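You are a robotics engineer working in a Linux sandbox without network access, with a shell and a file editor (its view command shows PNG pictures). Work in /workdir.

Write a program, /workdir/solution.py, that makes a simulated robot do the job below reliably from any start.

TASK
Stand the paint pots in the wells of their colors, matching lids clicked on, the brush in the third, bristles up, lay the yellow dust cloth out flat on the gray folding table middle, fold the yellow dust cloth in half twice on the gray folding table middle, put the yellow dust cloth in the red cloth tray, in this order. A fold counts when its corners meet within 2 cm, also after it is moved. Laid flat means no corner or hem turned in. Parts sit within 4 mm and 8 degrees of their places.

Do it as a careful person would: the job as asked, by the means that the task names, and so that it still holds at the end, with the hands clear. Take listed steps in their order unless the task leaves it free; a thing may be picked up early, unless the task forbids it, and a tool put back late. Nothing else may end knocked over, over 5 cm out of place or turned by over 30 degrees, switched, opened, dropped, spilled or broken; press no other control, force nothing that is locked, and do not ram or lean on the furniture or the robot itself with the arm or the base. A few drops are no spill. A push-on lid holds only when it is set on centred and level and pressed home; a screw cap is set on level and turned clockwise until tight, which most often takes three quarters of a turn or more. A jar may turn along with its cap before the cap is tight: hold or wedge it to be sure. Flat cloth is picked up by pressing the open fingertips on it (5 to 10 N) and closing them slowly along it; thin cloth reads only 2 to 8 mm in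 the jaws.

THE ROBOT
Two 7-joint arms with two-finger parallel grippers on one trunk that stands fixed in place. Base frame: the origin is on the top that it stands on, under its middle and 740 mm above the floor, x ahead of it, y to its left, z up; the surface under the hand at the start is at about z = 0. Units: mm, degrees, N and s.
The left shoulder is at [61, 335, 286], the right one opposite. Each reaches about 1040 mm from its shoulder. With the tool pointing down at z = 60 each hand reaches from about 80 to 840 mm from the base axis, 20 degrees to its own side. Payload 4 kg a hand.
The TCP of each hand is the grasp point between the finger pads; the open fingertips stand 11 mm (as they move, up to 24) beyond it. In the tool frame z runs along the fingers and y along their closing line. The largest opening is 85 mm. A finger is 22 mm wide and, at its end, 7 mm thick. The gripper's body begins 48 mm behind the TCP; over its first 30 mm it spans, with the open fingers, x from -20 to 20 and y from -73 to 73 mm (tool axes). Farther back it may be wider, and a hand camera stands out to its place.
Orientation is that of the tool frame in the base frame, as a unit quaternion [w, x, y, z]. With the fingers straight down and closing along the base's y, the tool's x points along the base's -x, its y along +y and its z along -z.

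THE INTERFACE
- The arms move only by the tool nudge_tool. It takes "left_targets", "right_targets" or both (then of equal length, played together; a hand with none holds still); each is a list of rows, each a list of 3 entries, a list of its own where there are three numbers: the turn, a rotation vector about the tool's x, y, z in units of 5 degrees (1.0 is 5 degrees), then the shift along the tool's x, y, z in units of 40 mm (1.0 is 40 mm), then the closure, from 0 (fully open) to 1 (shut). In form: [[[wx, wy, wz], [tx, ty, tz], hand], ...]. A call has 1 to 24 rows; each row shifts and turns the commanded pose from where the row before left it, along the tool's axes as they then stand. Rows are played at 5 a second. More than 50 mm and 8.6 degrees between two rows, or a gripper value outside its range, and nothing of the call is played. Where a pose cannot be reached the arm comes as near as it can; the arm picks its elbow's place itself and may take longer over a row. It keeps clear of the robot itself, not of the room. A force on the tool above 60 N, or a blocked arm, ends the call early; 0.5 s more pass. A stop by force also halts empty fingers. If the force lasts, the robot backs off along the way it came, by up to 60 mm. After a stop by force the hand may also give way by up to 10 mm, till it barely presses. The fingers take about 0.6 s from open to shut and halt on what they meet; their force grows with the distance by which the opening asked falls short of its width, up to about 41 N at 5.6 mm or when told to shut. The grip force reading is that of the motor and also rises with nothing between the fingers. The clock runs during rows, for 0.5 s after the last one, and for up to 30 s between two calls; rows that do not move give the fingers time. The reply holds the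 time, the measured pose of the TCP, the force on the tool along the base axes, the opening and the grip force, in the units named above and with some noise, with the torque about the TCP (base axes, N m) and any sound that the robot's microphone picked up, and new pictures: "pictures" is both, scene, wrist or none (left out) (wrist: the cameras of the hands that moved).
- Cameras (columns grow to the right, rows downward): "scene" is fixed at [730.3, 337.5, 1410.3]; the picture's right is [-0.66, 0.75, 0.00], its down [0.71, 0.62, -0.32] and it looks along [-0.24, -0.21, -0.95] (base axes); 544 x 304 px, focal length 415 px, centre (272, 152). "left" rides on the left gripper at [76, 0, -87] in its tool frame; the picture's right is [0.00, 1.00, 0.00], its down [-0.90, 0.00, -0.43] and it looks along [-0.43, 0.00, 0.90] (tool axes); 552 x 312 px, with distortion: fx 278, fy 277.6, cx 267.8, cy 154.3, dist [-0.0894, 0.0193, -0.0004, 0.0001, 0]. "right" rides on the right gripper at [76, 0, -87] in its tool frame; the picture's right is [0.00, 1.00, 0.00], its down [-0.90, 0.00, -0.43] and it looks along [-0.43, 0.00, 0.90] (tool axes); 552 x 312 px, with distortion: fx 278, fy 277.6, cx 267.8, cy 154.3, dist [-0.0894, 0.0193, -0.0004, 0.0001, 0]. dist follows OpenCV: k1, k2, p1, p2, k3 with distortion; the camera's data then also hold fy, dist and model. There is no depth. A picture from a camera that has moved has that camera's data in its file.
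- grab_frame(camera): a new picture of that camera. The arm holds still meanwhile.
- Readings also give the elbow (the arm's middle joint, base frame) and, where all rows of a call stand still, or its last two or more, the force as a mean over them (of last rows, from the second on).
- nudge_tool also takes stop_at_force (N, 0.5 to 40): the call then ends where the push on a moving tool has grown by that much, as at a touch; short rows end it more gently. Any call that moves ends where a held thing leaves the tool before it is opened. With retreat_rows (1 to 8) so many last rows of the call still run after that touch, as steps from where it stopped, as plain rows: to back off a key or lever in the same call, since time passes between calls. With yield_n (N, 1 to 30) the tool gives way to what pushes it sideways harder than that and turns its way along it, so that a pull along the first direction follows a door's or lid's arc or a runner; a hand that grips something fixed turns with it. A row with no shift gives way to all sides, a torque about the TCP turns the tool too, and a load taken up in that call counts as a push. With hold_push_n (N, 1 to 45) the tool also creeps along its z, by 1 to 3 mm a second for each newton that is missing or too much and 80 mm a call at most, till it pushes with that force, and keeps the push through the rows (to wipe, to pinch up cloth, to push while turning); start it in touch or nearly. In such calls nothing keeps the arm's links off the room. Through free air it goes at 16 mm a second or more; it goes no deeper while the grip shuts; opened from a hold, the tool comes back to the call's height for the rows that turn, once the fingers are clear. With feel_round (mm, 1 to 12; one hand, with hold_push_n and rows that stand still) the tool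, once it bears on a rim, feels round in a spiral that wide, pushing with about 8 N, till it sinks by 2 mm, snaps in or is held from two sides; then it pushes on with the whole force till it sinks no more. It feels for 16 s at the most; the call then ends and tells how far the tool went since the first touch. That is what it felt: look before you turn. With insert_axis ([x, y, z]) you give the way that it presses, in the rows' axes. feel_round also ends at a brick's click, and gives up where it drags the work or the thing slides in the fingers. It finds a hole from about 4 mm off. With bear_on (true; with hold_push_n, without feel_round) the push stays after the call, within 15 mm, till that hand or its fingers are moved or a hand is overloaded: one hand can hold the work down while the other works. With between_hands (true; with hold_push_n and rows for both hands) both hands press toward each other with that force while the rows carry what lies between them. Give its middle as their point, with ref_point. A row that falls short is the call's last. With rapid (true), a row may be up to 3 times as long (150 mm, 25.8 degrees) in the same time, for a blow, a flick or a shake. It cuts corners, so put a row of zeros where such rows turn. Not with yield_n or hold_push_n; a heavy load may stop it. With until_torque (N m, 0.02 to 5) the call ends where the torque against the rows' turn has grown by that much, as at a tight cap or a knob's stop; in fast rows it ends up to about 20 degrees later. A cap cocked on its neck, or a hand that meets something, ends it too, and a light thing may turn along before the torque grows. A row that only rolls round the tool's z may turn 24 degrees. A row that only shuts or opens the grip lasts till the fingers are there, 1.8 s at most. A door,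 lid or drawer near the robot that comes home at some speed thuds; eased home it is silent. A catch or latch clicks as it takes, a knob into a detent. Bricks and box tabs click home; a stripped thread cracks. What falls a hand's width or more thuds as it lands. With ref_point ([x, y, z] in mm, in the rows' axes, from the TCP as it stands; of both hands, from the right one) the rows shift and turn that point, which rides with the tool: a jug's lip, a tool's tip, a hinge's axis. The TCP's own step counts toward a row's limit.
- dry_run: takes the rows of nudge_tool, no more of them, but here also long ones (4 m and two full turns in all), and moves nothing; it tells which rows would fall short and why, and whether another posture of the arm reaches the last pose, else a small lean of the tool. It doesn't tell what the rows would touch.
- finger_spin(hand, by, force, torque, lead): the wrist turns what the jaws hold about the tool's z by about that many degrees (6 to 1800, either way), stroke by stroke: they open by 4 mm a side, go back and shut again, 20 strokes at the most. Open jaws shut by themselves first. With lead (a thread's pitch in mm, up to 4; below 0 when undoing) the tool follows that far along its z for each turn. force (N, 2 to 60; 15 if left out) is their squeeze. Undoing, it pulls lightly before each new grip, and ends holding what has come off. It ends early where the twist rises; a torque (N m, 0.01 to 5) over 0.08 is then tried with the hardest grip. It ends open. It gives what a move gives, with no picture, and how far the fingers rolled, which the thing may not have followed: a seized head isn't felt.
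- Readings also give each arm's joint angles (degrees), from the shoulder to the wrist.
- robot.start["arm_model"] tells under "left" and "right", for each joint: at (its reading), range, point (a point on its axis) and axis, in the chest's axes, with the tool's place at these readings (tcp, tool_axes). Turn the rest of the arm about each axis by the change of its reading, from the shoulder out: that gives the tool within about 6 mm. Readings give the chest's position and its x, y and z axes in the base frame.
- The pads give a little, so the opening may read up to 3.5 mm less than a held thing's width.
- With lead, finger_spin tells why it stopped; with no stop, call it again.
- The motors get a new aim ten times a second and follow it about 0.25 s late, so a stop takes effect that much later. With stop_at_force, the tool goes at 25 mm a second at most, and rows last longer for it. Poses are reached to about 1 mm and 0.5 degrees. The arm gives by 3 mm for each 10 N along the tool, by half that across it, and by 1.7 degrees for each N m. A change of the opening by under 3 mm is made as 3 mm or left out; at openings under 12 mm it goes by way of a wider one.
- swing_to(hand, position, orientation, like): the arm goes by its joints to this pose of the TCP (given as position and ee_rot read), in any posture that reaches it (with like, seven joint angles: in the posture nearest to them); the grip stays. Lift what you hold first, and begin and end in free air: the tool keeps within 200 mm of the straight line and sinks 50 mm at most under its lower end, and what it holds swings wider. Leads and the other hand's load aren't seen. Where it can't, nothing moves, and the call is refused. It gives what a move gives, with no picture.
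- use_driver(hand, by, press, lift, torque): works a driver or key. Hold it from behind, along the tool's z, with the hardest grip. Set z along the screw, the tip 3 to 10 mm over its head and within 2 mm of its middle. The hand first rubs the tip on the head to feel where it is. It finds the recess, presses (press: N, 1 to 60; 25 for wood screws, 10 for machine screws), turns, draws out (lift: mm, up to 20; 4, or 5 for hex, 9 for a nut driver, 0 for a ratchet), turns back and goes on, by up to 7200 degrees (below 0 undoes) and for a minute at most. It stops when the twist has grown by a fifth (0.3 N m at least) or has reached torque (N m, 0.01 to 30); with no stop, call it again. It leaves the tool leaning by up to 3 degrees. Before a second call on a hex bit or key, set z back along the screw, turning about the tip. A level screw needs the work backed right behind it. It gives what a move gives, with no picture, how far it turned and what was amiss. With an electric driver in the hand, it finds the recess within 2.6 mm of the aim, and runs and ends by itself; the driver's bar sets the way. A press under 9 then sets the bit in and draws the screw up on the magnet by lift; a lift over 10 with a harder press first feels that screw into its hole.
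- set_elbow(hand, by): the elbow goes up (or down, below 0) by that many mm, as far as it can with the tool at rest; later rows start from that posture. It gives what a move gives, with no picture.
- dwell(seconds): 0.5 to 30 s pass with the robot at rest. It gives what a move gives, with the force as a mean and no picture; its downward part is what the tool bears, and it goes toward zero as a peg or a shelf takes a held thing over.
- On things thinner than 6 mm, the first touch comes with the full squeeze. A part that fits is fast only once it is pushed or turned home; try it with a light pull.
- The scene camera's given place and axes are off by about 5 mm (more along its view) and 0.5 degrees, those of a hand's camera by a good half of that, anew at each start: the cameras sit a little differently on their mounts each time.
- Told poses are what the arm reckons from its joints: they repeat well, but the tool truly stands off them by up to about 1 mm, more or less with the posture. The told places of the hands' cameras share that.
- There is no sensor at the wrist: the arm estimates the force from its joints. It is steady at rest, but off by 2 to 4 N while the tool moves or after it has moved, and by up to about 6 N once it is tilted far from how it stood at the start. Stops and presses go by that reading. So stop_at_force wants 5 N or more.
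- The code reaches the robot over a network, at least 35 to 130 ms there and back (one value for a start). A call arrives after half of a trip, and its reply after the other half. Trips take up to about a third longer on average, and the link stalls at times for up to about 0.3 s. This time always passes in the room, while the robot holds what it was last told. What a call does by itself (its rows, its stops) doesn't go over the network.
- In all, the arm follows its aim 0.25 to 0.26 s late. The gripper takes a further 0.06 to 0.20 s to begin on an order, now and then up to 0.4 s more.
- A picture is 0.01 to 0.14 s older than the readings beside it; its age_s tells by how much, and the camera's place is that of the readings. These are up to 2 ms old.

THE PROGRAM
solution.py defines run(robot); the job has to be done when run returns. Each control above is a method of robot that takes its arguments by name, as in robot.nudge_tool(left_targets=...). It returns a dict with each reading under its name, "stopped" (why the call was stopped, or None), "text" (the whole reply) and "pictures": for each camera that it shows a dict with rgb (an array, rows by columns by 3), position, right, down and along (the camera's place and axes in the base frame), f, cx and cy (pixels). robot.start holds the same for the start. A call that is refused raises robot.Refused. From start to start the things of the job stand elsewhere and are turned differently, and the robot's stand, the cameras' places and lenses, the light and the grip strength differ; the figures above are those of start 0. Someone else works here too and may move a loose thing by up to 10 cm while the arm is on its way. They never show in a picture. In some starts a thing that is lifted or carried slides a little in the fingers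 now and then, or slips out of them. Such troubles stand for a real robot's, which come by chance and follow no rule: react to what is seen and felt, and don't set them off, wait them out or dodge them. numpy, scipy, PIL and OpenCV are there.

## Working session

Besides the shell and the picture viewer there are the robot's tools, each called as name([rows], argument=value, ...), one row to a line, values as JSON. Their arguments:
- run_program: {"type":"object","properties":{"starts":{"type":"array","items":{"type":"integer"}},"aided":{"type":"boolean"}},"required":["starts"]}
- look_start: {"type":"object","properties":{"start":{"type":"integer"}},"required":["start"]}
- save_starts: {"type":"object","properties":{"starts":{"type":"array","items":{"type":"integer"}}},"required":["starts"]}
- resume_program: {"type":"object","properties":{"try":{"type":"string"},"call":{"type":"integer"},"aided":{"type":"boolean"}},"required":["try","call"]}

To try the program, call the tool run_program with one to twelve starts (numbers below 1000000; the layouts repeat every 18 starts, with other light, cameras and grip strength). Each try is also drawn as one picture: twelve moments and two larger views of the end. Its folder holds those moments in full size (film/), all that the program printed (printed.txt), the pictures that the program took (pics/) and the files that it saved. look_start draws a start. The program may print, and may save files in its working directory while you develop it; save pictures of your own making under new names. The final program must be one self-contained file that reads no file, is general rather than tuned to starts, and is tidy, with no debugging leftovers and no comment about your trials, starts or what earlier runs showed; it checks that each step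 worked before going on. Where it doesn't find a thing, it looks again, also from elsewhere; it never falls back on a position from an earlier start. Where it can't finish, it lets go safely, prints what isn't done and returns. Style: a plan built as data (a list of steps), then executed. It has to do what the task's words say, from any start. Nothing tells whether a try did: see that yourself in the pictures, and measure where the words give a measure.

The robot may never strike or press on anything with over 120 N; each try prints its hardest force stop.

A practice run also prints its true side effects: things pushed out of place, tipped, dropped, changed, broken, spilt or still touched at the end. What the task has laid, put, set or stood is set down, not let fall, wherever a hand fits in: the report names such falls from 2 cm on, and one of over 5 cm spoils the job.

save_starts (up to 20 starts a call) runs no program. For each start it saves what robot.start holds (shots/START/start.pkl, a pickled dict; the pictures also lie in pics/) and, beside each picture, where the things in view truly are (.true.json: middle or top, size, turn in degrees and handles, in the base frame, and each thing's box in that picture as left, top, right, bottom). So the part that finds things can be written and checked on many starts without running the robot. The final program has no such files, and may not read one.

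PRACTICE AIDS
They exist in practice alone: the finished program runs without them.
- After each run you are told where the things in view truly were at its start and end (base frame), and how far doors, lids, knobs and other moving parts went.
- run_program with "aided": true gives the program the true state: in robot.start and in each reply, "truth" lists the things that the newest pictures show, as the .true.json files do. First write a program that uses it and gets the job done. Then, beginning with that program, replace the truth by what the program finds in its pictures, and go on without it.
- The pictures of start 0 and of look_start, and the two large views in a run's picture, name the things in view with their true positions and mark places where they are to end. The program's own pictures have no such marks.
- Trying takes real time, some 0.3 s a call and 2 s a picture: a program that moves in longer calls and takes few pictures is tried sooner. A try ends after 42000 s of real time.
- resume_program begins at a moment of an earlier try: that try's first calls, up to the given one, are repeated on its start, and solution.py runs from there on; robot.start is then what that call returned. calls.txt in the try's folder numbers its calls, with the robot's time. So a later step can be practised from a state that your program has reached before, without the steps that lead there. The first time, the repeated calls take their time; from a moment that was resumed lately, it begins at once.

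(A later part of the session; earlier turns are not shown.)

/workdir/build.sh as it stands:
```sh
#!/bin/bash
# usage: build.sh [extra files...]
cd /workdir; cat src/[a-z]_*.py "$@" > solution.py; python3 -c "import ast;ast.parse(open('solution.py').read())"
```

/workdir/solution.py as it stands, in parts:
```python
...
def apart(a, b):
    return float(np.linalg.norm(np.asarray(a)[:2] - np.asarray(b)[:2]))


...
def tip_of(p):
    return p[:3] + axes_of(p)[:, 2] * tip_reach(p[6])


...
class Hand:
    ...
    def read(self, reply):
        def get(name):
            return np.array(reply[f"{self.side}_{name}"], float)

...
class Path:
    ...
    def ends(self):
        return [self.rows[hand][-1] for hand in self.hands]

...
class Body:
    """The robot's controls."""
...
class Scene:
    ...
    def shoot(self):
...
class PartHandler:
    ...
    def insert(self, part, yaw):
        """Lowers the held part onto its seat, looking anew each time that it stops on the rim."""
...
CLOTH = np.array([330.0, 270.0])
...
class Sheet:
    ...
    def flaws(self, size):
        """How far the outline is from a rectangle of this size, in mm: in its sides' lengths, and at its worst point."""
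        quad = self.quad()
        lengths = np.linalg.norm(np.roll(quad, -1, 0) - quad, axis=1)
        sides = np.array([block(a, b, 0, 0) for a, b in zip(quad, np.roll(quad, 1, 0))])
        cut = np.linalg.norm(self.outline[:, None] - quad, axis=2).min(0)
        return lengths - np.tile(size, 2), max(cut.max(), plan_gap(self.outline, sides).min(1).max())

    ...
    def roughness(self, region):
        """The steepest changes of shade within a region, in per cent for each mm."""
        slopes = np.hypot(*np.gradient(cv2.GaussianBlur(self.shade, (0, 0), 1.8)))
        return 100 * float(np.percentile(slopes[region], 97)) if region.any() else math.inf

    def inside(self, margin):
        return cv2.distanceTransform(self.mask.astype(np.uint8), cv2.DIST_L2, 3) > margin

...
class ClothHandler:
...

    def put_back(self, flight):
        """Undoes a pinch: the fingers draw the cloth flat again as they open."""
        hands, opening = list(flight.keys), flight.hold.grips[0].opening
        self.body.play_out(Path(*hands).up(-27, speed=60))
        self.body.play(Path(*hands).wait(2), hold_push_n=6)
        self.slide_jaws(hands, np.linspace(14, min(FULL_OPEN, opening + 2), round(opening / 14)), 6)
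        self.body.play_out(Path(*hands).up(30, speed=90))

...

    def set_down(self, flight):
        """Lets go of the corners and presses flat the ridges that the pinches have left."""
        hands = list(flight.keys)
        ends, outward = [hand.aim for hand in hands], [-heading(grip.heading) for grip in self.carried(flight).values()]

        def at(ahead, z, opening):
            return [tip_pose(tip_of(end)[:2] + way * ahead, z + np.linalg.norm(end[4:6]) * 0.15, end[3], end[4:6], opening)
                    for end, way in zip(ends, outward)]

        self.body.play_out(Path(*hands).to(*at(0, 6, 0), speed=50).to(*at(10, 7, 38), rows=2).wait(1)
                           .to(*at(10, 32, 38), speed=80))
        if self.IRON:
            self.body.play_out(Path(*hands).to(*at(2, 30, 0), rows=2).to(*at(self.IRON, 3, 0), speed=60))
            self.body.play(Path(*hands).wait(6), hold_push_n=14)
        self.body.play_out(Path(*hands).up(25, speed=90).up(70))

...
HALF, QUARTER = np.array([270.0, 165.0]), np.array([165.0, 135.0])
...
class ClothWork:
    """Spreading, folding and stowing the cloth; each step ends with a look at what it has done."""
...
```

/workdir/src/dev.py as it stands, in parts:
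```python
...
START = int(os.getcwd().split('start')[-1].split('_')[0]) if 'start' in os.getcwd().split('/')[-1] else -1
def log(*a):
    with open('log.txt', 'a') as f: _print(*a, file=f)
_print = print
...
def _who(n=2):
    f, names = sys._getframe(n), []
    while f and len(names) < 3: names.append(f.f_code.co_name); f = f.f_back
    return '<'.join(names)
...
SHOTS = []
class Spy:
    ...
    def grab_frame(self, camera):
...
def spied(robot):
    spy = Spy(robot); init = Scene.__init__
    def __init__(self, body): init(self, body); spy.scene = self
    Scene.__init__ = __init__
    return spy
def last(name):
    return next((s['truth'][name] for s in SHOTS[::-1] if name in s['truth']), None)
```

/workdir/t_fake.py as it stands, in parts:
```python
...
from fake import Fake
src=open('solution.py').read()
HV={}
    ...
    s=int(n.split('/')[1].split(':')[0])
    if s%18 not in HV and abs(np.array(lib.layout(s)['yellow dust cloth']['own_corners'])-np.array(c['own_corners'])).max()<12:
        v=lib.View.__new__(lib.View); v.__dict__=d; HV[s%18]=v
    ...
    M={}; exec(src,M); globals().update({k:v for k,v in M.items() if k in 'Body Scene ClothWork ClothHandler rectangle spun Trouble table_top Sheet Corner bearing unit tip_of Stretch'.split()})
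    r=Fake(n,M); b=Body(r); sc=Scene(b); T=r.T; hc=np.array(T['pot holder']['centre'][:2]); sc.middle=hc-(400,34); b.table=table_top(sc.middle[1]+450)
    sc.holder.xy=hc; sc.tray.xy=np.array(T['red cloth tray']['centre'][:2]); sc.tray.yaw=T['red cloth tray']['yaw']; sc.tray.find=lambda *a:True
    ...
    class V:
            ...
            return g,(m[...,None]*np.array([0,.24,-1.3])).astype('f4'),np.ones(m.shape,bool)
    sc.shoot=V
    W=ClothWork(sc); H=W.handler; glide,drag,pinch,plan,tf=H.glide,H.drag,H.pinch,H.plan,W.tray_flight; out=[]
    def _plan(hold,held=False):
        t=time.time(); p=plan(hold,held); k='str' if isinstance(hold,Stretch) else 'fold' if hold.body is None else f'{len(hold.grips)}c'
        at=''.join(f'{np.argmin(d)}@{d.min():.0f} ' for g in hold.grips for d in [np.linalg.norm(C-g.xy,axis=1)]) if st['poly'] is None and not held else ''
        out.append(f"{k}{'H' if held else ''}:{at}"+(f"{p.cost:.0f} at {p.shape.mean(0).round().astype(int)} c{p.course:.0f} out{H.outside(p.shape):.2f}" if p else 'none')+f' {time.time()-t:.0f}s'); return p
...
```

```bash
cd /workdir && (python3 t_fake.py 0 1 2 3 4 5 6 7 8 > /tmp/f1.txt 2>&1 & python3 t_fake.py 9 10 11 13 14 15 16 17 > /tmp/f2.txt 2>&1; wait); cat /tmp/f1.txt /tmp/f2.txt
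```

```text
0  [200 100] 176 s | 2c:2@24 3@34 2 at [230 100] c-60 out0.02 2s | strH:1 at [280 100] c-75 out0.19 3s | 2cH:1 at [230 100] c-60 out0.02 1s | fold:4 at [240  70] c-90 out0.00 3s | fold:3 at [280  70] c0 out0.00 1s | drag | drag | tray:1
1  [200 100] 189 s | 2c:2@34 3@35 4 at [250 100] c-30 out0.05 2s | strH:1 at [280 100] c-75 out0.19 3s | 2cH:2 at [250 100] c-30 out0.05 1s | fold:2 at [240  70] c-15 out0.00 2s | fold:2 at [200 100] c-105 out0.00 2s | drag | drag | tray:0
2  [150 100] 195 s | 2c:2@35 3@27 4 at [210 100] c-60 out0.06 2s | strH:1 at [320 130] c-60 out0.42 1s | 2cH:4 at [210 100] c-60 out0.06 1s | fold:7 at [210 130] c-30 out0.00 3s | fold:3 at [170 100] c30 out0.00 3s | SWING | drag | drag | tray:1
3  [250  50] 178 s | 2c:1@33 2@34 2 at [250  50] c90 out0.00 2s | strH:1 at [320  50] c-165 out0.00 3s | 2cH:1 at [250  50] c90 out0.00 1s | fold:2 at [250  50] c-90 out0.00 3s | fold:1 at [310  50] c0 out0.00 1s | drag | drag | tray:0
4  [200 150] 205 s | 2c:1@23 2@34 10 at [230 150] c120 out0.02 2s | strH:4 at [280 180] c-165 out0.08 2s | 2cH:2 at [230 150] c120 out0.02 1s | fold:4 at [220 120] c-30 out0.00 3s | fold:3 at [220 120] c45 out0.00 4s | SWING | drag | drag | tray:3
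5  [250  50] 178 s | 2c:3@33 1@36 1 at [270  50] c75 out0.00 2s | strH:0 at [320  50] c75 out0.17 1s | 2cH:1 at [270  50] c75 out0.00 1s | fold:2 at [270  80] c-75 out0.00 2s | fold:2 at [310  50] c0 out0.00 1s | drag | drag | tray:1
6  [200 150] 209 s | 2c:2@29 3@37 3 at [230 120] c-45 out0.05 2s | strH:0 at [320 150] c-60 out0.27 1s | 2cH:2 at [230 120] c-45 out0.05 1s | fold:4 at [220 120] c-30 out0.00 2s | fold:3 at [220 120] c45 out0.00 3s | SWING | drag | drag | tray:3
7  [200 150] 218 s | 2c:3@35 1@32 4 at [230 120] c105 out0.02 4s | SWING | strH:3 at [300 150] c75 out0.25 2s | 2cH:2 at [210 120] c105 out0.02 3s | fold:51 at [220 150] c-45 out0.00 2s | fold:none 0s | drag | fold:2 at [220 120] c-60 out0.00 2s | drag | drag | tray:0
8  [200 100] 192 s | 2c:2@34 3@34 2 at [250  70] c-90 out0.00 2s | strH:1 at [280  70] c-90 out0.21 3s | 2cH:1 at [250  70] c-90 out0.00 1s | fold:7 at [220 100] c45 out0.00 3s | fold:5 at [220  70] c-75 out0.00 5s | drag | drag | tray:0
9  [150  50] 186 s | 2c:2@32 3@34 8 at [230  50] c-75 out0.07 1s | strH:3 at [300  50] c-150 out0.26 1s | 2cH:5 at [250  50] c-90 out0.14 1s | fold:8 at [210  80] c45 out0.01 3s | fold:8 at [210  20] c-75 out0.00 2s | drag | drag | tray:0
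10  [250 100] 197 s | 2c:2@33 3@33 1 at [250 100] c-45 out0.01 2s | strH:0 at [320 100] c-60 out0.14 1s | 2cH:1 at [250 100] c-60 out0.00 1s | fold:2 at [270  70] c-30 out0.00 3s | fold:2 at [270  70] c-75 out0.00 2s | drag | drag | tray:0
11  [250 150] 214 s | 2c:3@35 1@41 7 at [270  90] c75 out0.07 2s | strH:1 at [320 150] c15 out0.00 1s | 2cH:4 at [230  90] c90 out0.08 1s | fold:51 at [250 120] c-60 out0.00 2s | fold:none 0s | drag | fold:1 at [270 120] c-75 out0.00 2s | drag | drag | tray:0
13  [250  50] 176 s | 2c:2@32 3@33 none 0s | 2c:0@16 2@34 none 0s | 2c:2@32 3@33 none 0s | 2c:2@34 3@33 none 0s | 2c:0@16 2@32 none 0s | 2c:0@45 2@34 none 0s | 2c:3@33 0@45 1 at [270  50] c75 out0.00 2s | strH:0 at [320  50] c30 out0.00 1s | 2cH:1 at [270  50] c75 out0.00 1s | fold:2 at [270  80] c-75 out0.00 2s | fold:2 at [310  50] c0 out0.00 1s | drag | drag | tray:1
14 (true) [200 100] 185 s | 2c:none 0s | 2c:2 at [230 100] c-60 out0.02 2s | strH:1 at [300 130] c-105 out0.25 1s | 2cH:1 at [230 100] c-60 out0.02 1s | fold:3 at [240  70] c-90 out0.00 3s | fold:3 at [280  70] c0 out0.00 1s | drag | drag | tray:2
15  [200 150] 204 s | 2c:2@36 3@32 4 at [230 120] c-45 out0.05 2s | strH:0 at [300 150] c-60 out0.22 1s | 2cH:3 at [230 120] c-45 out0.05 1s | fold:4 at [220 120] c-30 out0.00 3s | fold:3 at [220 120] c45 out0.00 4s | SWING | SWING | SWING | drag | drag | tray:0
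16  [200 100] 195 s | 2c:2@34 3@22 4 at [250 130] c-30 out0.07 2s | strH:1 at [320 100] c-45 out0.22 3s | 2cH:3 at [250 130] c-30 out0.07 1s | fold:2 at [240  70] c-15 out0.00 2s | fold:2 at [200 100] c-105 out0.00 2s | drag | drag | tray:0
17 (true) [250 100] 194 s | 2c:none 0s | 2c:none 0s | 2c:none 0s | 2c:5 at [230  70] c90 out0.00 2s | strH:1 at [320 100] c105 out0.17 2s | 2cH:2 at [250 130] c150 out0.02 1s | fold:2 at [270  70] c0 out0.00 2s | fold:1 at [270 100] c-75 out0.00 2s | drag | drag | tray:0
```

```bash
cd /workdir && cat > src/dev2.py <<'EOF'
class Cap(BaseException): pass
_run, _take = run, Body.take
def _capped(self, reply):
    r = _take(self, reply)
    if reply['clock'] > CAP: raise Cap()
    return r
Body.take = _capped
def cloth_line(tag):
    c = SHOTS[-1]['truth'].get('yellow dust cloth')
    if not c: return f'{tag} no truth'
    C = np.array(c['own_corners']); d = lambda i, j: int(round(np.linalg.norm(C[i] - C[j])))
    D = {f'{i}{j}': d(i, j) for i, j in ((0, 3), (1, 2), (0, 1), (2, 3), (0, 2), (1, 3))}
    ds = f'SPREAD {max(D.values())}' if max(D.values()) < 70 else ' '.join(f'{k}:{v}' for k, v in D.items() if v < 70 or min(D.values()) >= 70)
    return f"{tag} n{len(SHOTS) - 1} open {c['lies_open']} top {c['top_z']:.0f} z {C[:, 2].astype(int).tolist()} {ds}"
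def watch(cls, name, shoot=None, show=None):
    f = getattr(cls, name)
    def g(self, *a, **k):
        r = f(self, *a, **k)
        cams = shoot(self, *a) if shoot else ()
        for cam in cams:
            self.body.robot.tag = name; self.body.robot.grab_frame(camera=cam)
        log('EV', round(self.body.reply['clock']), name, show(self, r, *a) if show else '', cloth_line('|') if cams or name == 'see' else '')
        return r
    setattr(cls, name, g)
def _sheet(self, s, *a):
    size = CLOTH if s.area > 60000 or a[0] > 400 else HALF if s.area > 32000 else QUARTER; l, w = s.flaws(size)
    return f"{'' if s.whole else 'PART '}share {s.area / np.prod(size):.2f} sides {l.round().astype(int).tolist()} worst {w:.0f} rough {s.roughness(s.inside(7)):.1f}"
def _at(grips):
    c = last('yellow dust cloth'); C = np.array(c['own_corners'])[:, :2] if c else np.zeros((4, 2))
    return ' '.join(f'{np.argmin(d)}@{d.min():.0f}' for g in grips for d in [np.linalg.norm(C - g.xy, axis=1)])
def _plan(self, p, hold, held=False):
    return f"{type(hold).__name__} {'' if held else _at(hold.grips)} span {hold.span:.0f} " + (f"cost {p.cost:.0f} at {p.shape.mean(0).round().astype(int).tolist()} course {p.course:.0f}" if p else 'none')
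_both = lambda s, fl, *a: [h.side for h in fl.keys]
_open = lambda s, r, fl, *a: str([h.opening for h in fl.keys])
watch(ClothWork, 'see', show=_sheet)
watch(ClothHandler, 'plan', show=_plan)
watch(ClothHandler, 'pinch', _both, show=lambda s, r, fl, f: f'{r} {"".join(h.side[0] for h in fl.keys)} o{fl.hold.grips[0].opening}')
watch(ClothHandler, 'stretch', _both, show=lambda s, r, fl: f"{_open(s, r, fl)} span {apart(*[tip_of(h.aim) for h in fl.keys]):.0f} {(s.body.reply['stopped'] or '')[:20]}")
watch(ClothHandler, 'glide', _both, show=_open)
watch(ClothHandler, 'put_back')
watch(ClothHandler, 'pat', lambda *a: ['left'])
watch(ClothHandler, 'drag')
_out = Body.play_out
def _outed(self, path):
    r = _out(self, path); who = _who(2)
    if who.startswith('stow') or who.startswith('set_down') and path.ends()[0][6] > 30:
        for h in path.hands: self.robot.tag = 'in ' + who.split('<')[0]; self.robot.grab_frame(camera=h.side)
        log('ev', who.split('<')[0], [h.opening for h in path.hands], 'LEFT' if r else '', cloth_line('|'))
    elif r: log('EV left the tool', who)
    return r
Body.play_out = _outed
def run(robot):
    vary(LIST.index(START) if START in LIST else 0)
    try: _run(spied(robot))
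    except Cap: log('EV CAP'); _print('CAP')
    except Exception: log('CRASH', traceback.format_exc()); _print('CRASH')
EOF
cat > src/x8.py <<'EOF'
LIST = [18, 19, 20, 21, 22, 41, 25, 26, 45, 31, 34, 29]
CAP = 470
def vary(V):
    ClothWork.CORNER = ((40, 30, 9), (50, 34, 9))[V % 2]
    ClothWork.FIRST = ((40, 8), (64, 8))[V // 2 % 2]
    ClothWork.SECOND = (((64, 76, 85), 10), ((85, 64, 54), 10), ((54, 76, 64), 10))[V % 3]
    log('VARIANT', ClothWork.CORNER, ClothWork.FIRST, ClothWork.SECOND)
EOF
cat > ev.sh <<'EOF'
#!/bin/bash
# ev.sh RUN [starts]: condensed events
run=$1; shift
for d in ${@:-$(ls -d runs/${run}_start* | grep -v '\.' | sed 's/.*start//' | sort -n)}; do echo "== $d (L$((d%18))) $(grep VARIANT runs/${run}_start$d/log.txt | cut -c9-)"; grep -E "^(${EVS:-EV}|PRINT|CRASH)" runs/${run}_start$d/log.txt | sed 's/^EV //' | cut -c1-${W:-190}; done
EOF
chmod +x ev.sh; ./build.sh src/dev.py src/x8.py src/dev2.py
cat > /tmp/t_dev.py <<'EOF'
import sys,os
sys.path.insert(0,'/workdir')
src=open('/workdir/t_fake.py').read().replace("src=open('solution.py').read()","src=open('solution.py').read()").replace("b=Body(r);","os.chdir('/tmp/fk'); b=Body(M['spied'](r));").replace("sc.shoot=V","sc.shoot=lambda:(b.robot.grab_frame('left'),V())[1]")
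os.makedirs('/tmp/fk',exist_ok=True)
exec(src)
EOF
rm -f /tmp/fk/*; python3 /tmp/t_dev.py 12; grep -E '^(EV|ev)' /tmp/fk/log.txt | cut -c1-150
```

```text
12  [250 100] 195 s | 2c:2@34 3@34 0 at [250 100] c-45 out0.01 2s | strH:1 at [300 100] c-75 out0.12 2s | 2cH:0 at [250 100] c-45 out0.01 1s | fold:1 at [270  70] c-15 out0.00 3s | fold:1 at [270  70] c-75 out0.00 2s | drag | drag | tray:0
EV 12 see share 0.33 sides [-98, -95, -181, -63] worst 72 rough 6.2 | n1 open 0.34 top 61 z [1, 1, 2, 1] 03:125 12:161 01:132 23:227 02:202 13:238
EV 12 plan Hold 2@34 3@34 span 246 cost 0 at [250, 100] course -45 
EV 21 pinch [3. 3.] rl o40 | n3 open 0.34 top 61 z [1, 1, 2, 1] 03:125 12:161 01:132 23:227 02:202 13:238
EV 21 plan Stretch  span 162 cost 1 at [300, 100] course -75 
EV 29 stretch [3.0, 3.0] span 246 force | n5 open 0.34 top 61 z [1, 1, 2, 1] 03:125 12:161 01:132 23:227 02:202 13:238
EV 29 plan Hold  span 246 cost 0 at [250, 100] course -45 
EV 37 glide [3.0, 3.0] | n7 open 0.34 top 61 z [1, 1, 2, 1] 03:125 12:161 01:132 23:227 02:202 13:238
ev set_down [38.0, 38.0]  | n9 open 0.34 top 61 z [1, 1, 2, 1] 03:125 12:161 01:132 23:227 02:202 13:238
EV 52 see share 1.00 sides [0, 0, 0, 0] worst 2 rough 0.0 | n10 open 0.34 top 61 z [1, 1, 2, 1] 03:125 12:161 01:132 23:227 02:202 13:238
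EV 52 plan Hold 2@61 0@92 span 240 cost 1 at [270, 70] course -15 
EV 64 pinch [3. 3.] rl o40 | n12 open 0.34 top 61 z [1, 1, 2, 1] 03:125 12:161 01:132 23:227 02:202 13:238
EV 70 glide [3.0, 3.0] | n14 open 0.34 top 61 z [1, 1, 2, 1] 03:125 12:161 01:132 23:227 02:202 13:238
EV 81 see share 1.01 sides [0, 1, 0, 1] worst 2 rough 0.0 | n15 open 0.34 top 61 z [1, 1, 2, 1] 03:125 12:161 01:132 23:227 02:202 13:238
EV 81 plan Hold 1@28 0@43 span 136 cost 1 at [270, 70] course -75 
EV 93 pinch [3. 3.] lr o64 | n17 open 0.34 top 61 z [1, 1, 2, 1] 03:125 12:161 01:132 23:227 02:202 13:238
EV 99 glide [3.0, 3.0] | n19 open 0.34 top 61 z [1, 1, 2, 1] 03:125 12:161 01:132 23:227 02:202 13:238
EV 114 see share 1.02 sides [1, 0, 1, 0] worst 2 rough 0.0 | n20 open 0.34 top 61 z [1, 1, 2, 1] 03:125 12:161 01:132 23:227 02:202 13:238
EV 133 drag  
EV 135 see share 1.02 sides [0, 0, 0, 0] worst 2 rough 0.0 | n22 open 0.34 top 61 z [1, 1, 2, 1] 03:125 12:161 01:132 23:227 02:202 13:238
EV 142 drag  
EV 145 see share 1.02 sides [0, 0, 0, 0] worst 2 rough 0.0 | n23 open 0.34 top 61 z [1, 1, 2, 1] 03:125 12:161 01:132 23:227 02:202 13:238
ev stow [70.0]  | n24 open 0.34 top 61 z [1, 1, 2, 1] 03:125 12:161 01:132 23:227 02:202 13:238
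ev stow [3.0]  | n25 open 0.34 top 61 z [1, 1, 2, 1] 03:125 12:161 01:132 23:227 02:202 13:238
ev stow [3.0]  | n26 open 0.34 top 61 z [1, 1, 2, 1] 03:125 12:161 01:132 23:227 02:202 13:238
ev stow [3.0]  | n27 open 0.34 top 61 z [1, 1, 2, 1] 03:125 12:161 01:132 23:227 02:202 13:238
ev stow [32.0]  | n28 open 0.34 top 61 z [1, 1, 2, 1] 03:125 12:161 01:132 23:227 02:202 13:238
ev stow [32.0]  | n29 open 0.34 top 61 z [1, 1, 2, 1] 03:125 12:161 01:132 23:227 02:202 13:238
EV 173 see share 0.99 sides [-2, -1, -2, -1] worst 2 rough 0.0 | n30 open 0.34 top 61 z [1, 1, 2, 1] 03:125 12:161 01:132 23:227 02:202 13:238
EV 189 pat  | n31 open 0.34 top 61 z [1, 1, 2, 1] 03:125 12:161 01:132 23:227 02:202 13:238
EV 195 see share 0.99 sides [-2, -1, -2, -1] worst 2 rough 0.0 | n32 open 0.34 top 61 z [1, 1, 2, 1] 03:125 12:161 01:132 23:227 02:202 13:238rm: cannot remove '/tmp/fk/x_start12': Is a directory
rm: cannot remove '/tmp/fk/x_start120': Is a directory
rm: cannot remove '/tmp/fk/x_start138': Is a directory
rm: cannot remove '/tmp/fk/x_start156': Is a directory
rm: cannot remove '/tmp/fk/x_start174': Is a directory
rm: cannot remove '/tmp/fk/x_start192': Is a directory
rm: cannot remove '/tmp/fk/x_start210': Is a directory
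rm: cannot remove '/tmp/fk/x_start28': Is a directory
rm: cannot remove '/tmp/fk/x_start46': Is a directory
rm: cannot remove '/tmp/fk/x_start48': Is a directory
rm: cannot remove '/tmp/fk/x_start64': Is a directory
rm: cannot remove '/tmp/fk/x_start84': Is a directory
```

```bash
cd /workdir && ./build.sh src/dev.py src/x8.py src/dev2.py && wc -l solution.py && cat src/x8.py && ls runs | tail -3
```

```text
2297 solution.py
LIST = [18, 19, 20, 21, 22, 41, 25, 26, 45, 31, 34, 29]
CAP = 470
def vary(V):
    ClothWork.CORNER = ((40, 30, 9), (50, 34, 9))[V % 2]
    ClothWork.FIRST = ((40, 8), (64, 8))[V // 2 % 2]
    ClothWork.SECOND = (((64, 76, 85), 10), ((85, 64, 54), 10), ((54, 76, 64), 10))[V % 3]
    log('VARIANT', ClothWork.CORNER, ClothWork.FIRST, ClothWork.SECOND)
016_start48
016_start64
016_start84
```

run_program(starts=[18,19,20,21,22,41,25,26,45,31,34,29], aided=true)

```text
start 18: the program ran to its end; ended at 425 s after 250 calls; force stops 0; side effects: none; picture: runs/017_start18/film.png
truly, at the start (base frame, mm): cream paint pot middle [584.0, 293.0, 25.0], turned 178.0 degrees; green paint pot middle [469.0, 229.0, 25.0], turned 10.0 degrees; stubby touch-up brush middle [456.0, 111.0, 46.0], turned -176.0 degrees; cream pot lid middle [551.0, 454.0, 7.0], turned -146.0 degrees; green pot lid middle [432.0, 329.0, 7.0], turned -97.0 degrees; yellow dust cloth middle [228.0, 26.0, 18.0], its own corners [[260.0, 78.0, 1.0], [122.0, 89.0, 7.0], [182.0, -81.0, 1.0], [369.0, -51.0, 1.0]], 33% lying open; gray folding table middle top [200.0, 100.0, 0.0], turned 180.0 degrees; red cloth tray inside top [512.0, -107.0, 4.0], turned -164.0 degrees; red cloth tray middle [512.0, -107.0, 15.0], turned -164.0 degrees; pot holder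 middle [600.0, 134.0, 11.0], turned 180.0 degrees
truly, at the end (base frame, mm): stubby touch-up brush middle [536.0, 126.0, 51.0], turned -177.0 degrees; yellow dust cloth middle [215.0, 86.0, 2.0], its own corners [[200.0, 286.0, 1.0], [3.0, 98.0, 1.0], [236.0, -113.0, 9.0], [422.0, 60.0, 1.0]], 93% lying open; gray folding table middle top [200.0, 100.0, 0.0], turned 180.0 degrees; red cloth tray inside top [512.0, -107.0, 4.0], turned -164.0 degrees; pot holder middle [601.0, 134.0, 11.0], turned 180.0 degrees; red cloth tray middle [512.0, -107.0, 15.0], turned -164.0 degrees
truly, parts that move: glue gun trigger slides from 0 (shut) to 12 (open) mm: -0 at the start, -0 to -0 on the way, -0 at the end
lay the cloth out flat: the way is barred: an arm fell short
lay the cloth out flat: the way is barred: an arm fell short
lay the cloth out flat: the way is barred: stopped in row 6 (right hand): the arm was blocked (hand on the other arm); the commanded pose is now the measured one
lay the cloth out flat: the way is barred: stopped in row 4 (right hand): the arm was blocked (hand on the other arm); the commanded pose is now the measured one
lay the cloth out flat: the way is barred: stopped in row 4 (right hand): the arm was blocked (hand on the other arm); the commanded pose is now the measured one
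lay the cloth out flat: the way is barred: stopped in row 5 (left hand): the arm was blocked (hand on the other arm); the commanded pose is now the measured one
not done: lay the cloth out flat; fold the cloth in half; fold the cloth in half again; put the cloth in the tray

start 19: the program ran to its end; ended at 471 s after 294 calls; force stops 0; side effects: touch cloth is still touched; picture: runs/017_start19/film.png
truly, at the start (base frame, mm): cream paint pot middle [561.0, 241.0, 25.0], turned -164.0 degrees; green paint pot middle [575.0, 332.0, 25.0], turned 8.0 degrees; stubby touch-up brush middle [436.0, 114.0, 46.0], turned 163.0 degrees; cream pot lid middle [421.0, 229.0, 7.0], turned 91.0 degrees; green pot lid middle [471.0, 317.0, 7.0], turned 130.0 degrees; yellow dust cloth middle [276.0, 95.0, 21.0], its own corners [[304.0, 162.0, 1.0], [173.0, 184.0, 11.0], [199.0, -11.0, 3.0], [414.0, 54.0, 1.0]], 32% lying open; gray folding table middle top [200.0, 100.0, 0.0], turned -180.0 degrees; red cloth tray inside top [490.0, -77.0, 4.0], turned 152.0 degrees; red cloth tray middle [490.0, -77.0, 15.0], turned 152.0 degrees; pot holder middle [600.0, 134.0, 11.0], turned -180.0 degrees
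truly, at the end (base frame, mm): stubby touch-up brush middle [535.0, 126.0, 51.0], turned 164.0 degrees; cream pot lid middle [660.0, 127.0, 54.0], turned 93.0 degrees; green pot lid middle [596.0, 126.0, 54.0], turned 133.0 degrees; yellow dust cloth middle [316.0, 293.0, 198.0], its own corners [[459.0, 252.0, 61.0], [204.0, 330.0, 31.0], [173.0, 319.0, 293.0], [399.0, 249.0, 285.0]], 11% lying open; gray folding table middle top [200.0, 100.0, 0.0], turned -180.0 degrees; red cloth tray inside top [490.0, -77.0, 4.0], turned 152.0 degrees; pot holder middle [600.0, 134.0, 11.0], turned 180.0 degrees
CAP

start 20: the program ran to its end; ended at 474 s after 304 calls; force stops 0; side effects: touch cloth is still touched; picture: runs/017_start20/film.png
truly, at the start (base frame, mm): cream paint pot middle [397.0, 222.0, 25.0], turned -90.0 degrees; green paint pot middle [470.0, 255.0, 25.0], turned -31.0 degrees; stubby touch-up brush middle [395.0, 141.0, 46.0], turned -159.0 degrees; cream pot lid middle [440.0, 340.0, 7.0], turned 50.0 degrees; green pot lid middle [337.0, 314.0, 7.0], turned 76.0 degrees; yellow dust cloth middle [203.0, 98.0, 17.0], its own corners [[250.0, 155.0, 1.0], [116.0, 188.0, 1.0], [115.0, 32.0, 1.0], [340.0, 14.0, 15.0]], 36% lying open; gray folding table middle top [150.0, 100.0, 0.0], turned 180.0 degrees; red cloth tray inside top [497.0, -89.0, 4.0], turned -153.0 degrees; red cloth tray middle [497.0, -89.0, 15.0], turned -153.0 degrees; pot holder middle [550.0, 134.0, 11.0], turned 180.0 degrees
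truly, at the end (base frame, mm): stubby touch-up brush middle [486.0, 126.0, 51.0], turned -159.0 degrees; cream pot lid middle [610.0, 126.0, 54.0], turned 49.0 degrees; green pot lid middle [545.0, 125.0, 55.0], turned 79.0 degrees; yellow dust cloth middle [113.0, 284.0, 171.0], its own corners [[236.0, 352.0, 15.0], [-4.0, 220.0, 12.0], [1.0, 199.0, 278.0], [231.0, 339.0, 277.0]], 12% lying open; gray folding table middle top [150.0, 100.0, 0.0], turned 180.0 degrees; red cloth tray inside top [497.0, -89.0, 4.0], turned -153.0 degrees
CAP

start 21: the program ran to its end; ended at 471 s after 294 calls; force stops 0; side effects: touch cloth is still touched; picture: runs/017_start21/film.png
truly, at the start (base frame, mm): cream paint pot middle [507.0, 161.0, 25.0], turned -177.0 degrees; green paint pot middle [485.0, 370.0, 25.0], turned 168.0 degrees; stubby touch-up brush middle [471.0, 43.0, 46.0], turned 165.0 degrees; cream pot lid middle [535.0, 293.0, 7.0], turned 157.0 degrees; green pot lid middle [651.0, 368.0, 7.0], turned 125.0 degrees; yellow dust cloth middle [299.0, -15.0, 22.0], its own corners [[340.0, 35.0, 1.0], [207.0, 53.0, 1.0], [223.0, -98.0, 2.0], [419.0, -72.0, 36.0]], 32% lying open; gray folding table middle top [250.0, 50.0, 0.0], turned 180.0 degrees; red cloth tray inside top [528.0, -96.0, 4.0], turned 177.0 degrees; red cloth tray middle [528.0, -96.0, 15.0], turned 177.0 degrees; pot holder middle [650.0, 84.0, 11.0], turned 180.0 degrees
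truly, at the end (base frame, mm): stubby touch-up brush middle [585.0, 76.0, 51.0], turned 170.0 degrees; cream pot lid middle [711.0, 75.0, 54.0], turned 162.0 degrees; green pot lid middle [646.0, 77.0, 54.0], turned 122.0 degrees; yellow dust cloth middle [225.0, 86.0, 5.0], its own corners [[329.0, 266.0, 6.0], [167.0, 215.0, 1.0], [92.0, -77.0, 2.0], [364.0, -63.0, 13.0]], 83% lying open; gray folding table middle top [250.0, 50.0, 0.0], turned 180.0 degrees; red cloth tray inside top [528.0, -96.0, 4.0], turned 177.0 degrees; folded orange t-shirt middle [-236.0, 38.0, 29.0], turned -179.0 degrees; folded orange t-shirt middle [-243.0, 20.0, 9.0], turned 179.0 degrees; red cloth tray middle [528.0, -96.0, 15.0], turned 177.0 degrees; orange t-shirt middle [-197.0, -312.0, 44.0], its own corners (two of the hem, then the upper outer ends) [[-205.0, -218.0, 3.0], [-179.0, -322.0, 2.0], [-326.0, -231.0, 12.0], [-138.0, -243.0, 1.0]], the middle of its top edge [-229.0, -422.0, 5.0], 12% lying open
CAP

start 22: the program ran to its end; ended at 474 s after 290 calls; force stops 0; side effects: touch cloth is still touched; picture: runs/017_start22/film.png
truly, at the start (base frame, mm): cream paint pot middle [623.0, 383.0, 25.0], turned 22.0 degrees; green paint pot middle [291.0, 362.0, 25.0], turned -105.0 degrees; stubby touch-up brush middle [427.0, 136.0, 46.0], turned 159.0 degrees; cream pot lid middle [462.0, 297.0, 7.0], turned -90.0 degrees; green pot lid middle [458.0, 447.0, 7.0], turned 153.0 degrees; yellow dust cloth middle [247.0, 175.0, 22.0], its own corners [[306.0, 220.0, 1.0], [190.0, 243.0, 1.0], [138.0, 98.0, 2.0], [353.0, 108.0, 1.0]], 31% lying open; red cloth tray inside top [605.0, 20.0, 4.0], turned 180.0 degrees; red cloth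 tray middle [605.0, 20.0, 15.0], turned 180.0 degrees; pot holder middle [600.0, 184.0, 11.0], turned 180.0 degrees
truly, at the end (base frame, mm): stubby touch-up brush middle [536.0, 176.0, 51.0], turned 157.0 degrees; cream pot lid middle [662.0, 177.0, 54.0], turned -85.0 degrees; green pot lid middle [596.0, 176.0, 54.0], turned 151.0 degrees; yellow dust cloth middle [200.0, 207.0, 8.0], its own corners [[38.0, 223.0, 1.0], [225.0, 265.0, 5.0], [121.0, 223.0, 12.0], [294.0, 84.0, 12.0]], 43% lying open; gray folding table middle top [200.0, 150.0, 0.0], turned 180.0 degrees; red cloth tray inside top [605.0, 20.0, 4.0], turned 180.0 degrees; pot holder middle [601.0, 184.0, 11.0], turned -180.0 degrees; red cloth tray middle [605.0, 20.0, 15.0], turned 180.0 degrees; folded orange t-shirt middle [-286.0, 138.0, 29.0], turned -179.0 degrees; folded orange t-shirt middle [-293.0, 120.0, 9.0], turned 179.0 degrees
truly, parts that move: glue gun trigger slides from 0 (shut) to 12 (open) mm: -0 at the start, -0 to -0 on the way, -0 at the end; glue gun switch turns from -25 (shut) to 25 (open) degrees: -25 at the start, -25 to -25 on the way, -25 at the end
CAP

start 41: the program ran to its end; ended at 471 s after 291 calls; force stops 0; side effects: touch cloth is still touched; picture: runs/017_start41/film.png
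truly, at the start (base frame, mm): cream paint pot middle [645.0, 364.0, 25.0], turned 3.0 degrees; green paint pot middle [636.0, 174.0, 25.0], turned -71.0 degrees; stubby touch-up brush middle [504.0, 130.0, 46.0], turned -176.0 degrees; cream pot lid middle [628.0, 258.0, 7.0], turned -178.0 degrees; green pot lid middle [415.0, 322.0, 7.0], turned 129.0 degrees; yellow dust cloth middle [239.0, -48.0, 25.0], its own corners [[271.0, 24.0, 1.0], [135.0, -8.0, 1.0], [191.0, -119.0, 2.0], [361.0, -88.0, 1.0]], 26% lying open; gray folding table middle top [250.0, 50.0, 0.0], turned -180.0 degrees; red cloth tray inside top [621.0, -118.0, 4.0], turned -156.0 degrees; red cloth tray middle [621.0, -118.0, 15.0], turned -156.0 degrees; pot holder middle [650.0, 84.0, 11.0], turned -180.0 degrees
truly, at the end (base frame, mm): stubby touch-up brush middle [586.0, 76.0, 51.0], turned 179.0 degrees; cream pot lid middle [712.0, 76.0, 54.0], turned 175.0 degrees; green pot lid middle [646.0, 77.0, 54.0], turned 139.0 degrees; yellow dust cloth middle [266.0, 79.0, 4.0], its own corners [[358.0, -100.0, 3.0], [100.0, -20.0, 3.0], [153.0, 186.0, 1.0], [402.0, 116.0, 1.0]], 72% lying open; gray folding table middle top [250.0, 50.0, 0.0], turned -180.0 degrees; red cloth tray inside top [621.0, -118.0, 4.0], turned -156.0 degrees; pot holder middle [651.0, 84.0, 11.0], turned 180.0 degrees; red cloth tray middle [621.0, -118.0, 15.0], turned -156.0 degrees; folded orange t-shirt middle [-236.0, 38.0, 29.0], turned -179.0 degrees; folded orange t-shirt middle [-243.0, 20.0, 9.0], turned 179.0 degrees
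CAP

start 25: the program ran to its end; ended at 470 s after 288 calls; force stops 0; side effects: touch cloth is still touched; picture: runs/017_start25/film.png
truly, at the start (base frame, mm): cream paint pot middle [652.0, 415.0, 25.0], turned 2.0 degrees; green paint pot middle [452.0, 270.0, 25.0], turned -179.0 degrees; stubby touch-up brush middle [436.0, 136.0, 46.0], turned 163.0 degrees; cream pot lid middle [413.0, 355.0, 7.0], turned 25.0 degrees; green pot lid middle [469.0, 432.0, 7.0], turned -2.0 degrees; yellow dust cloth middle [262.0, 143.0, 20.0], its own corners [[302.0, 202.0, 1.0], [159.0, 209.0, 1.0], [229.0, 52.0, 12.0], [378.0, 88.0, 1.0]], 29% lying open; gray folding table middle top [200.0, 150.0, 0.0], turned 180.0 degrees; red cloth tray inside top [565.0, -28.0, 4.0], turned -157.0 degrees; red cloth tray middle [565.0, -28.0, 15.0], turned -157.0 degrees; pot holder middle [600.0, 184.0, 11.0], turned 180.0 degrees
truly, at the end (base frame, mm): stubby touch-up brush middle [536.0, 175.0, 51.0], turned 161.0 degrees; cream pot lid middle [661.0, 174.0, 54.0], turned 22.0 degrees; green pot lid middle [594.0, 176.0, 54.0], turned 0.0 degrees; yellow dust cloth middle [243.0, 126.0, 2.0], its own corners [[259.0, -87.0, 1.0], [440.0, 95.0, 1.0], [240.0, 335.0, 1.0], [34.0, 162.0, 2.0]], 93% lying open; gray folding table middle top [200.0, 150.0, 0.0], turned 180.0 degrees; red cloth tray inside top [565.0, -28.0, 4.0], turned -157.0 degrees; red cloth tray middle [565.0, -28.0, 15.0], turned -157.0 degrees; folded orange t-shirt middle [-286.0, 138.0, 29.0], turned -179.0 degrees; folded orange t-shirt middle [-293.0, 120.0, 9.0], turned 179.0 degrees; pot holder middle [600.0, 184.0, 11.0], turned 180.0 degrees
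truly, parts that move: glue gun trigger slides from 0 (shut) to 12 (open) mm: -0 at the start, -0 to -0 on the way, -0 at the end
CAP

start 26: the program ran to its end; ended at 473 s after 298 calls; force stops 0; side effects: none; picture: runs/017_start26/film.png
truly, at the start (base frame, mm): cream paint pot middle [602.0, 406.0, 25.0], turned 43.0 degrees; green paint pot middle [686.0, 264.0, 25.0], turned -42.0 degrees; stubby touch-up brush middle [436.0, 147.0, 46.0], turned -157.0 degrees; cream pot lid middle [448.0, 277.0, 7.0], turned 145.0 degrees; green pot lid middle [472.0, 361.0, 7.0], turned 161.0 degrees; yellow dust cloth middle [192.0, 86.0, 21.0], its own corners [[229.0, 115.0, 1.0], [79.0, 139.0, 3.0], [118.0, 7.0, 2.0], [324.0, 45.0, 1.0]], 28% lying open; gray folding table middle top [200.0, 100.0, 0.0], turned 180.0 degrees; red cloth tray inside top [541.0, -72.0, 4.0], turned -170.0 degrees; red cloth tray middle [541.0, -72.0, 15.0], turned -170.0 degrees; pot holder middle [600.0, 134.0, 11.0], turned 180.0 degrees
truly, at the end (base frame, mm): stubby touch-up brush middle [535.0, 125.0, 51.0], turned -161.0 degrees; cream pot lid middle [662.0, 125.0, 54.0], turned 138.0 degrees; green pot lid middle [595.0, 126.0, 54.0], turned 157.0 degrees; yellow dust cloth middle [247.0, 67.0, 2.0], its own corners [[352.0, 235.0, 1.0], [113.0, 233.0, 1.0], [121.0, -100.0, 15.0], [378.0, -79.0, 11.0]], 93% lying open; gray folding table middle top [200.0, 100.0, 0.0], turned 180.0 degrees; red cloth tray inside top [541.0, -72.0, 4.0], turned -170.0 degrees; shop rag middle [473.0, -552.0, 143.0], its own corners [[370.0, -485.0, 143.0], [376.0, -623.0, 143.0], [573.0, -615.0, 143.0], [567.0, -478.0, 145.0]], 100% lying open; glue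 gun trigger middle [267.0, -644.0, 162.0], slid to -0.0 (shut 0.0, open 12.0); red cloth tray middle [541.0, -72.0, 15.0], turned -170.0 degrees; hot glue gun middle [284.0, -674.0, 162.0], turned 90.0 degrees
truly, parts that move: glue gun trigger slides from 0 (shut) to 12 (open) mm: -0 at the start, -0 to -0 on the way, -0 at the end
CAP

start 45: the program ran to its end; ended at 471 s after 295 calls; force stops 0; side effects: touch cloth is still touched; picture: runs/017_start45/film.png
truly, at the start (base frame, mm): cream paint pot middle [346.0, 300.0, 25.0], turned 18.0 degrees; green paint pot middle [488.0, 218.0, 25.0], turned -117.0 degrees; stubby touch-up brush middle [405.0, 117.0, 46.0], turned -158.0 degrees; cream pot lid middle [540.0, 323.0, 7.0], turned -16.0 degrees; green pot lid middle [618.0, 198.0, 7.0], turned -72.0 degrees; yellow dust cloth middle [197.0, 23.0, 20.0], its own corners [[252.0, 67.0, 1.0], [127.0, 72.0, 1.0], [93.0, -15.0, 1.0], [295.0, -97.0, 1.0]], 32% lying open; gray folding table middle top [150.0, 50.0, 0.0], turned 180.0 degrees; red cloth tray inside top [550.0, -118.0, 4.0], turned 177.0 degrees; red cloth tray middle [550.0, -118.0, 15.0], turned 177.0 degrees; pot holder middle [550.0, 84.0, 11.0], turned 180.0 degrees
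truly, at the end (base frame, mm): cream paint pot middle [612.0, 74.0, 30.0], turned 10.0 degrees; green paint pot middle [546.0, 75.0, 30.0], turned -116.0 degrees; stubby touch-up brush middle [484.0, 76.0, 51.0], turned -156.0 degrees; cream pot lid middle [612.0, 74.0, 54.0], turned -15.0 degrees; green pot lid middle [546.0, 75.0, 54.0], turned -73.0 degrees; yellow dust cloth middle [178.0, -204.0, 308.0], its own corners [[184.0, -207.0, 187.0], [156.0, -164.0, 219.0], [178.0, -199.0, 255.0], [204.0, -267.0, 212.0]], 15% lying open; gray folding table middle top [150.0, 50.0, 0.0], turned 180.0 degrees; red cloth tray inside top [550.0, -118.0, 4.0], turned 177.0 degrees
truly, parts that move: glue gun trigger slides from 0 (shut) to 12 (open) mm: -0 at the start, -0 to -0 on the way, -0 at the end
put the cloth in the tray: the cloth does not lie folded in the tray
CAP

start 31: the program ran to its end; ended at 475 s after 318 calls; force stops 0; side effects: touch cloth is still touched; picture: runs/017_start31/film.png
truly, at the start (base frame, mm): cream paint pot middle [728.0, 247.0, 25.0], turned 1.0 degrees; green paint pot middle [496.0, 302.0, 25.0], turned 179.0 degrees; stubby touch-up brush middle [500.0, 68.0, 46.0], turned -161.0 degrees; cream pot lid middle [622.0, 193.0, 7.0], turned 5.0 degrees; green pot lid middle [481.0, 141.0, 7.0], turned 95.0 degrees; yellow dust cloth middle [178.0, 42.0, 18.0], its own corners [[233.0, 102.0, 1.0], [106.0, 147.0, 1.0], [87.0, -17.0, 2.0], [304.0, -47.0, 1.0]], 35% lying open; gray folding table middle top [250.0, 50.0, 0.0], turned -180.0 degrees; red cloth tray inside top [561.0, -166.0, 4.0], turned 172.0 degrees; red cloth tray middle [561.0, -166.0, 15.0], turned 172.0 degrees; pot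 holder middle [650.0, 84.0, 11.0], turned -180.0 degrees
truly, at the end (base frame, mm): cream pot lid middle [712.0, 76.0, 54.0], turned 4.0 degrees; green pot lid middle [647.0, 76.0, 54.0], turned 120.0 degrees; yellow dust cloth middle [285.0, 23.0, 3.0], its own corners [[398.0, 203.0, 1.0], [127.0, 156.0, 1.0], [168.0, -135.0, 1.0], [429.0, -67.0, 1.0]], 85% lying open; gray folding table middle top [250.0, 50.0, 0.0], turned -180.0 degrees; red cloth tray inside top [561.0, -166.0, 4.0], turned 172.0 degrees; red cloth tray middle [561.0, -166.0, 15.0], turned 172.0 degrees; pot holder middle [651.0, 84.0, 11.0], turned -180.0 degrees; orange t-shirt middle [-197.0, -312.0, 44.0], its own corners (two of the hem, then the upper outer ends) [[-205.0, -218.0, 3.0], [-179.0, -322.0, 2.0], [-326.0, -231.0, 12.0], [-138.0, -243.0, 1.0]], the middle of its top edge [-229.0, -422.0, 5.0], 12% lying open; folded orange t-shirt middle [-236.0, 38.0, 29.0], turned -179.0 degrees; folded orange t-shirt middle [-243.0, 20.0, 9.0], turned 179.0 degrees
truly, parts that move: glue gun trigger slides from 0 (shut) to 12 (open) mm: -0 at the start, -0 to -0 on the way, -0 at the end
green pot: the green pot is not where it was
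green pot: the green pot slipped from the fingers
CAP

start 34: the program ran to its end; ended at 471 s after 295 calls; force stops 0; side effects: touch cloth is still touched; picture: runs/017_start34/film.png
truly, at the start (base frame, mm): cream paint pot middle [508.0, 444.0, 25.0], turned -137.0 degrees; green paint pot middle [653.0, 361.0, 25.0], turned -140.0 degrees; stubby touch-up brush middle [448.0, 133.0, 46.0], turned -179.0 degrees; cream pot lid middle [628.0, 248.0, 7.0], turned -55.0 degrees; green pot lid middle [431.0, 301.0, 7.0], turned -27.0 degrees; yellow dust cloth middle [199.0, 114.0, 21.0], its own corners [[241.0, 184.0, 1.0], [92.0, 144.0, 1.0], [144.0, 35.0, 2.0], [263.0, 131.0, 10.0]], 30% lying open; red cloth tray inside top [479.0, -101.0, 4.0], turned 164.0 degrees; red cloth tray middle [479.0, -101.0, 15.0], turned 164.0 degrees; pot holder middle [600.0, 134.0, 11.0], turned -180.0 degrees
truly, at the end (base frame, mm): cream paint pot middle [661.0, 125.0, 30.0], turned -136.0 degrees; green paint pot middle [595.0, 126.0, 30.0], turned -143.0 degrees; stubby touch-up brush middle [536.0, 126.0, 51.0], turned 179.0 degrees; cream pot lid middle [661.0, 125.0, 54.0], turned -65.0 degrees; green pot lid middle [595.0, 126.0, 54.0], turned -22.0 degrees; yellow dust cloth middle [50.0, 246.0, 195.0], its own corners [[135.0, 341.0, 32.0], [-51.0, 194.0, 46.0], [-6.0, 167.0, 289.0], [152.0, 323.0, 302.0]], 10% lying open; gray folding table middle top [200.0, 100.0, 0.0], turned -180.0 degrees; red cloth tray inside top [479.0, -101.0, 4.0], turned 164.0 degrees; folded orange t-shirt middle [-286.0, 88.0, 29.0], turned -179.0 degrees; folded orange t-shirt middle [-293.0, 70.0, 9.0], turned 179.0 degrees
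CAP

start 29: the program ran to its end; ended at 473 s after 277 calls; force stops 0; side effects: touch cloth is still touched; picture: runs/017_start29/film.png
truly, at the start (base frame, mm): cream paint pot middle [648.0, 468.0, 25.0], turned 75.0 degrees; green paint pot middle [521.0, 474.0, 25.0], turned -144.0 degrees; stubby touch-up brush middle [526.0, 271.0, 46.0], turned -156.0 degrees; cream pot lid middle [650.0, 353.0, 7.0], turned -156.0 degrees; green pot lid middle [435.0, 459.0, 7.0], turned -165.0 degrees; yellow dust cloth middle [290.0, 200.0, 21.0], its own corners [[340.0, 246.0, 1.0], [241.0, 299.0, 1.0], [182.0, 134.0, 1.0], [395.0, 114.0, 1.0]], 33% lying open; gray folding table middle top [250.0, 150.0, 0.0], turned 180.0 degrees; red cloth tray inside top [530.0, -6.0, 4.0], turned 164.0 degrees; red cloth tray middle [530.0, -6.0, 15.0], turned 164.0 degrees; pot holder middle [650.0, 184.0, 11.0], turned 180.0 degrees
truly, at the end (base frame, mm): stubby touch-up brush middle [585.0, 177.0, 51.0], turned -163.0 degrees; cream pot lid middle [712.0, 176.0, 54.0], turned -157.0 degrees; green pot lid middle [646.0, 177.0, 54.0], turned -168.0 degrees; yellow dust cloth middle [241.0, 228.0, 8.0], its own corners [[128.0, 155.0, 1.0], [130.0, 332.0, 1.0], [229.0, 114.0, 1.0], [387.0, 196.0, 2.0]], 40% lying open; gray folding table middle top [250.0, 150.0, 0.0], turned 180.0 degrees; red cloth tray inside top [530.0, -6.0, 4.0], turned 164.0 degrees; pot holder middle [651.0, 184.0, 11.0], turned 180.0 degrees; red cloth tray middle [530.0, -6.0, 15.0], turned 164.0 degrees; folded orange t-shirt middle [-236.0, 138.0, 29.0], turned -179.0 degrees; folded orange t-shirt middle [-243.0, 120.0, 9.0], turned 179.0 degrees
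lay the cloth out flat: the way is barred: an arm fell short
CAP
```

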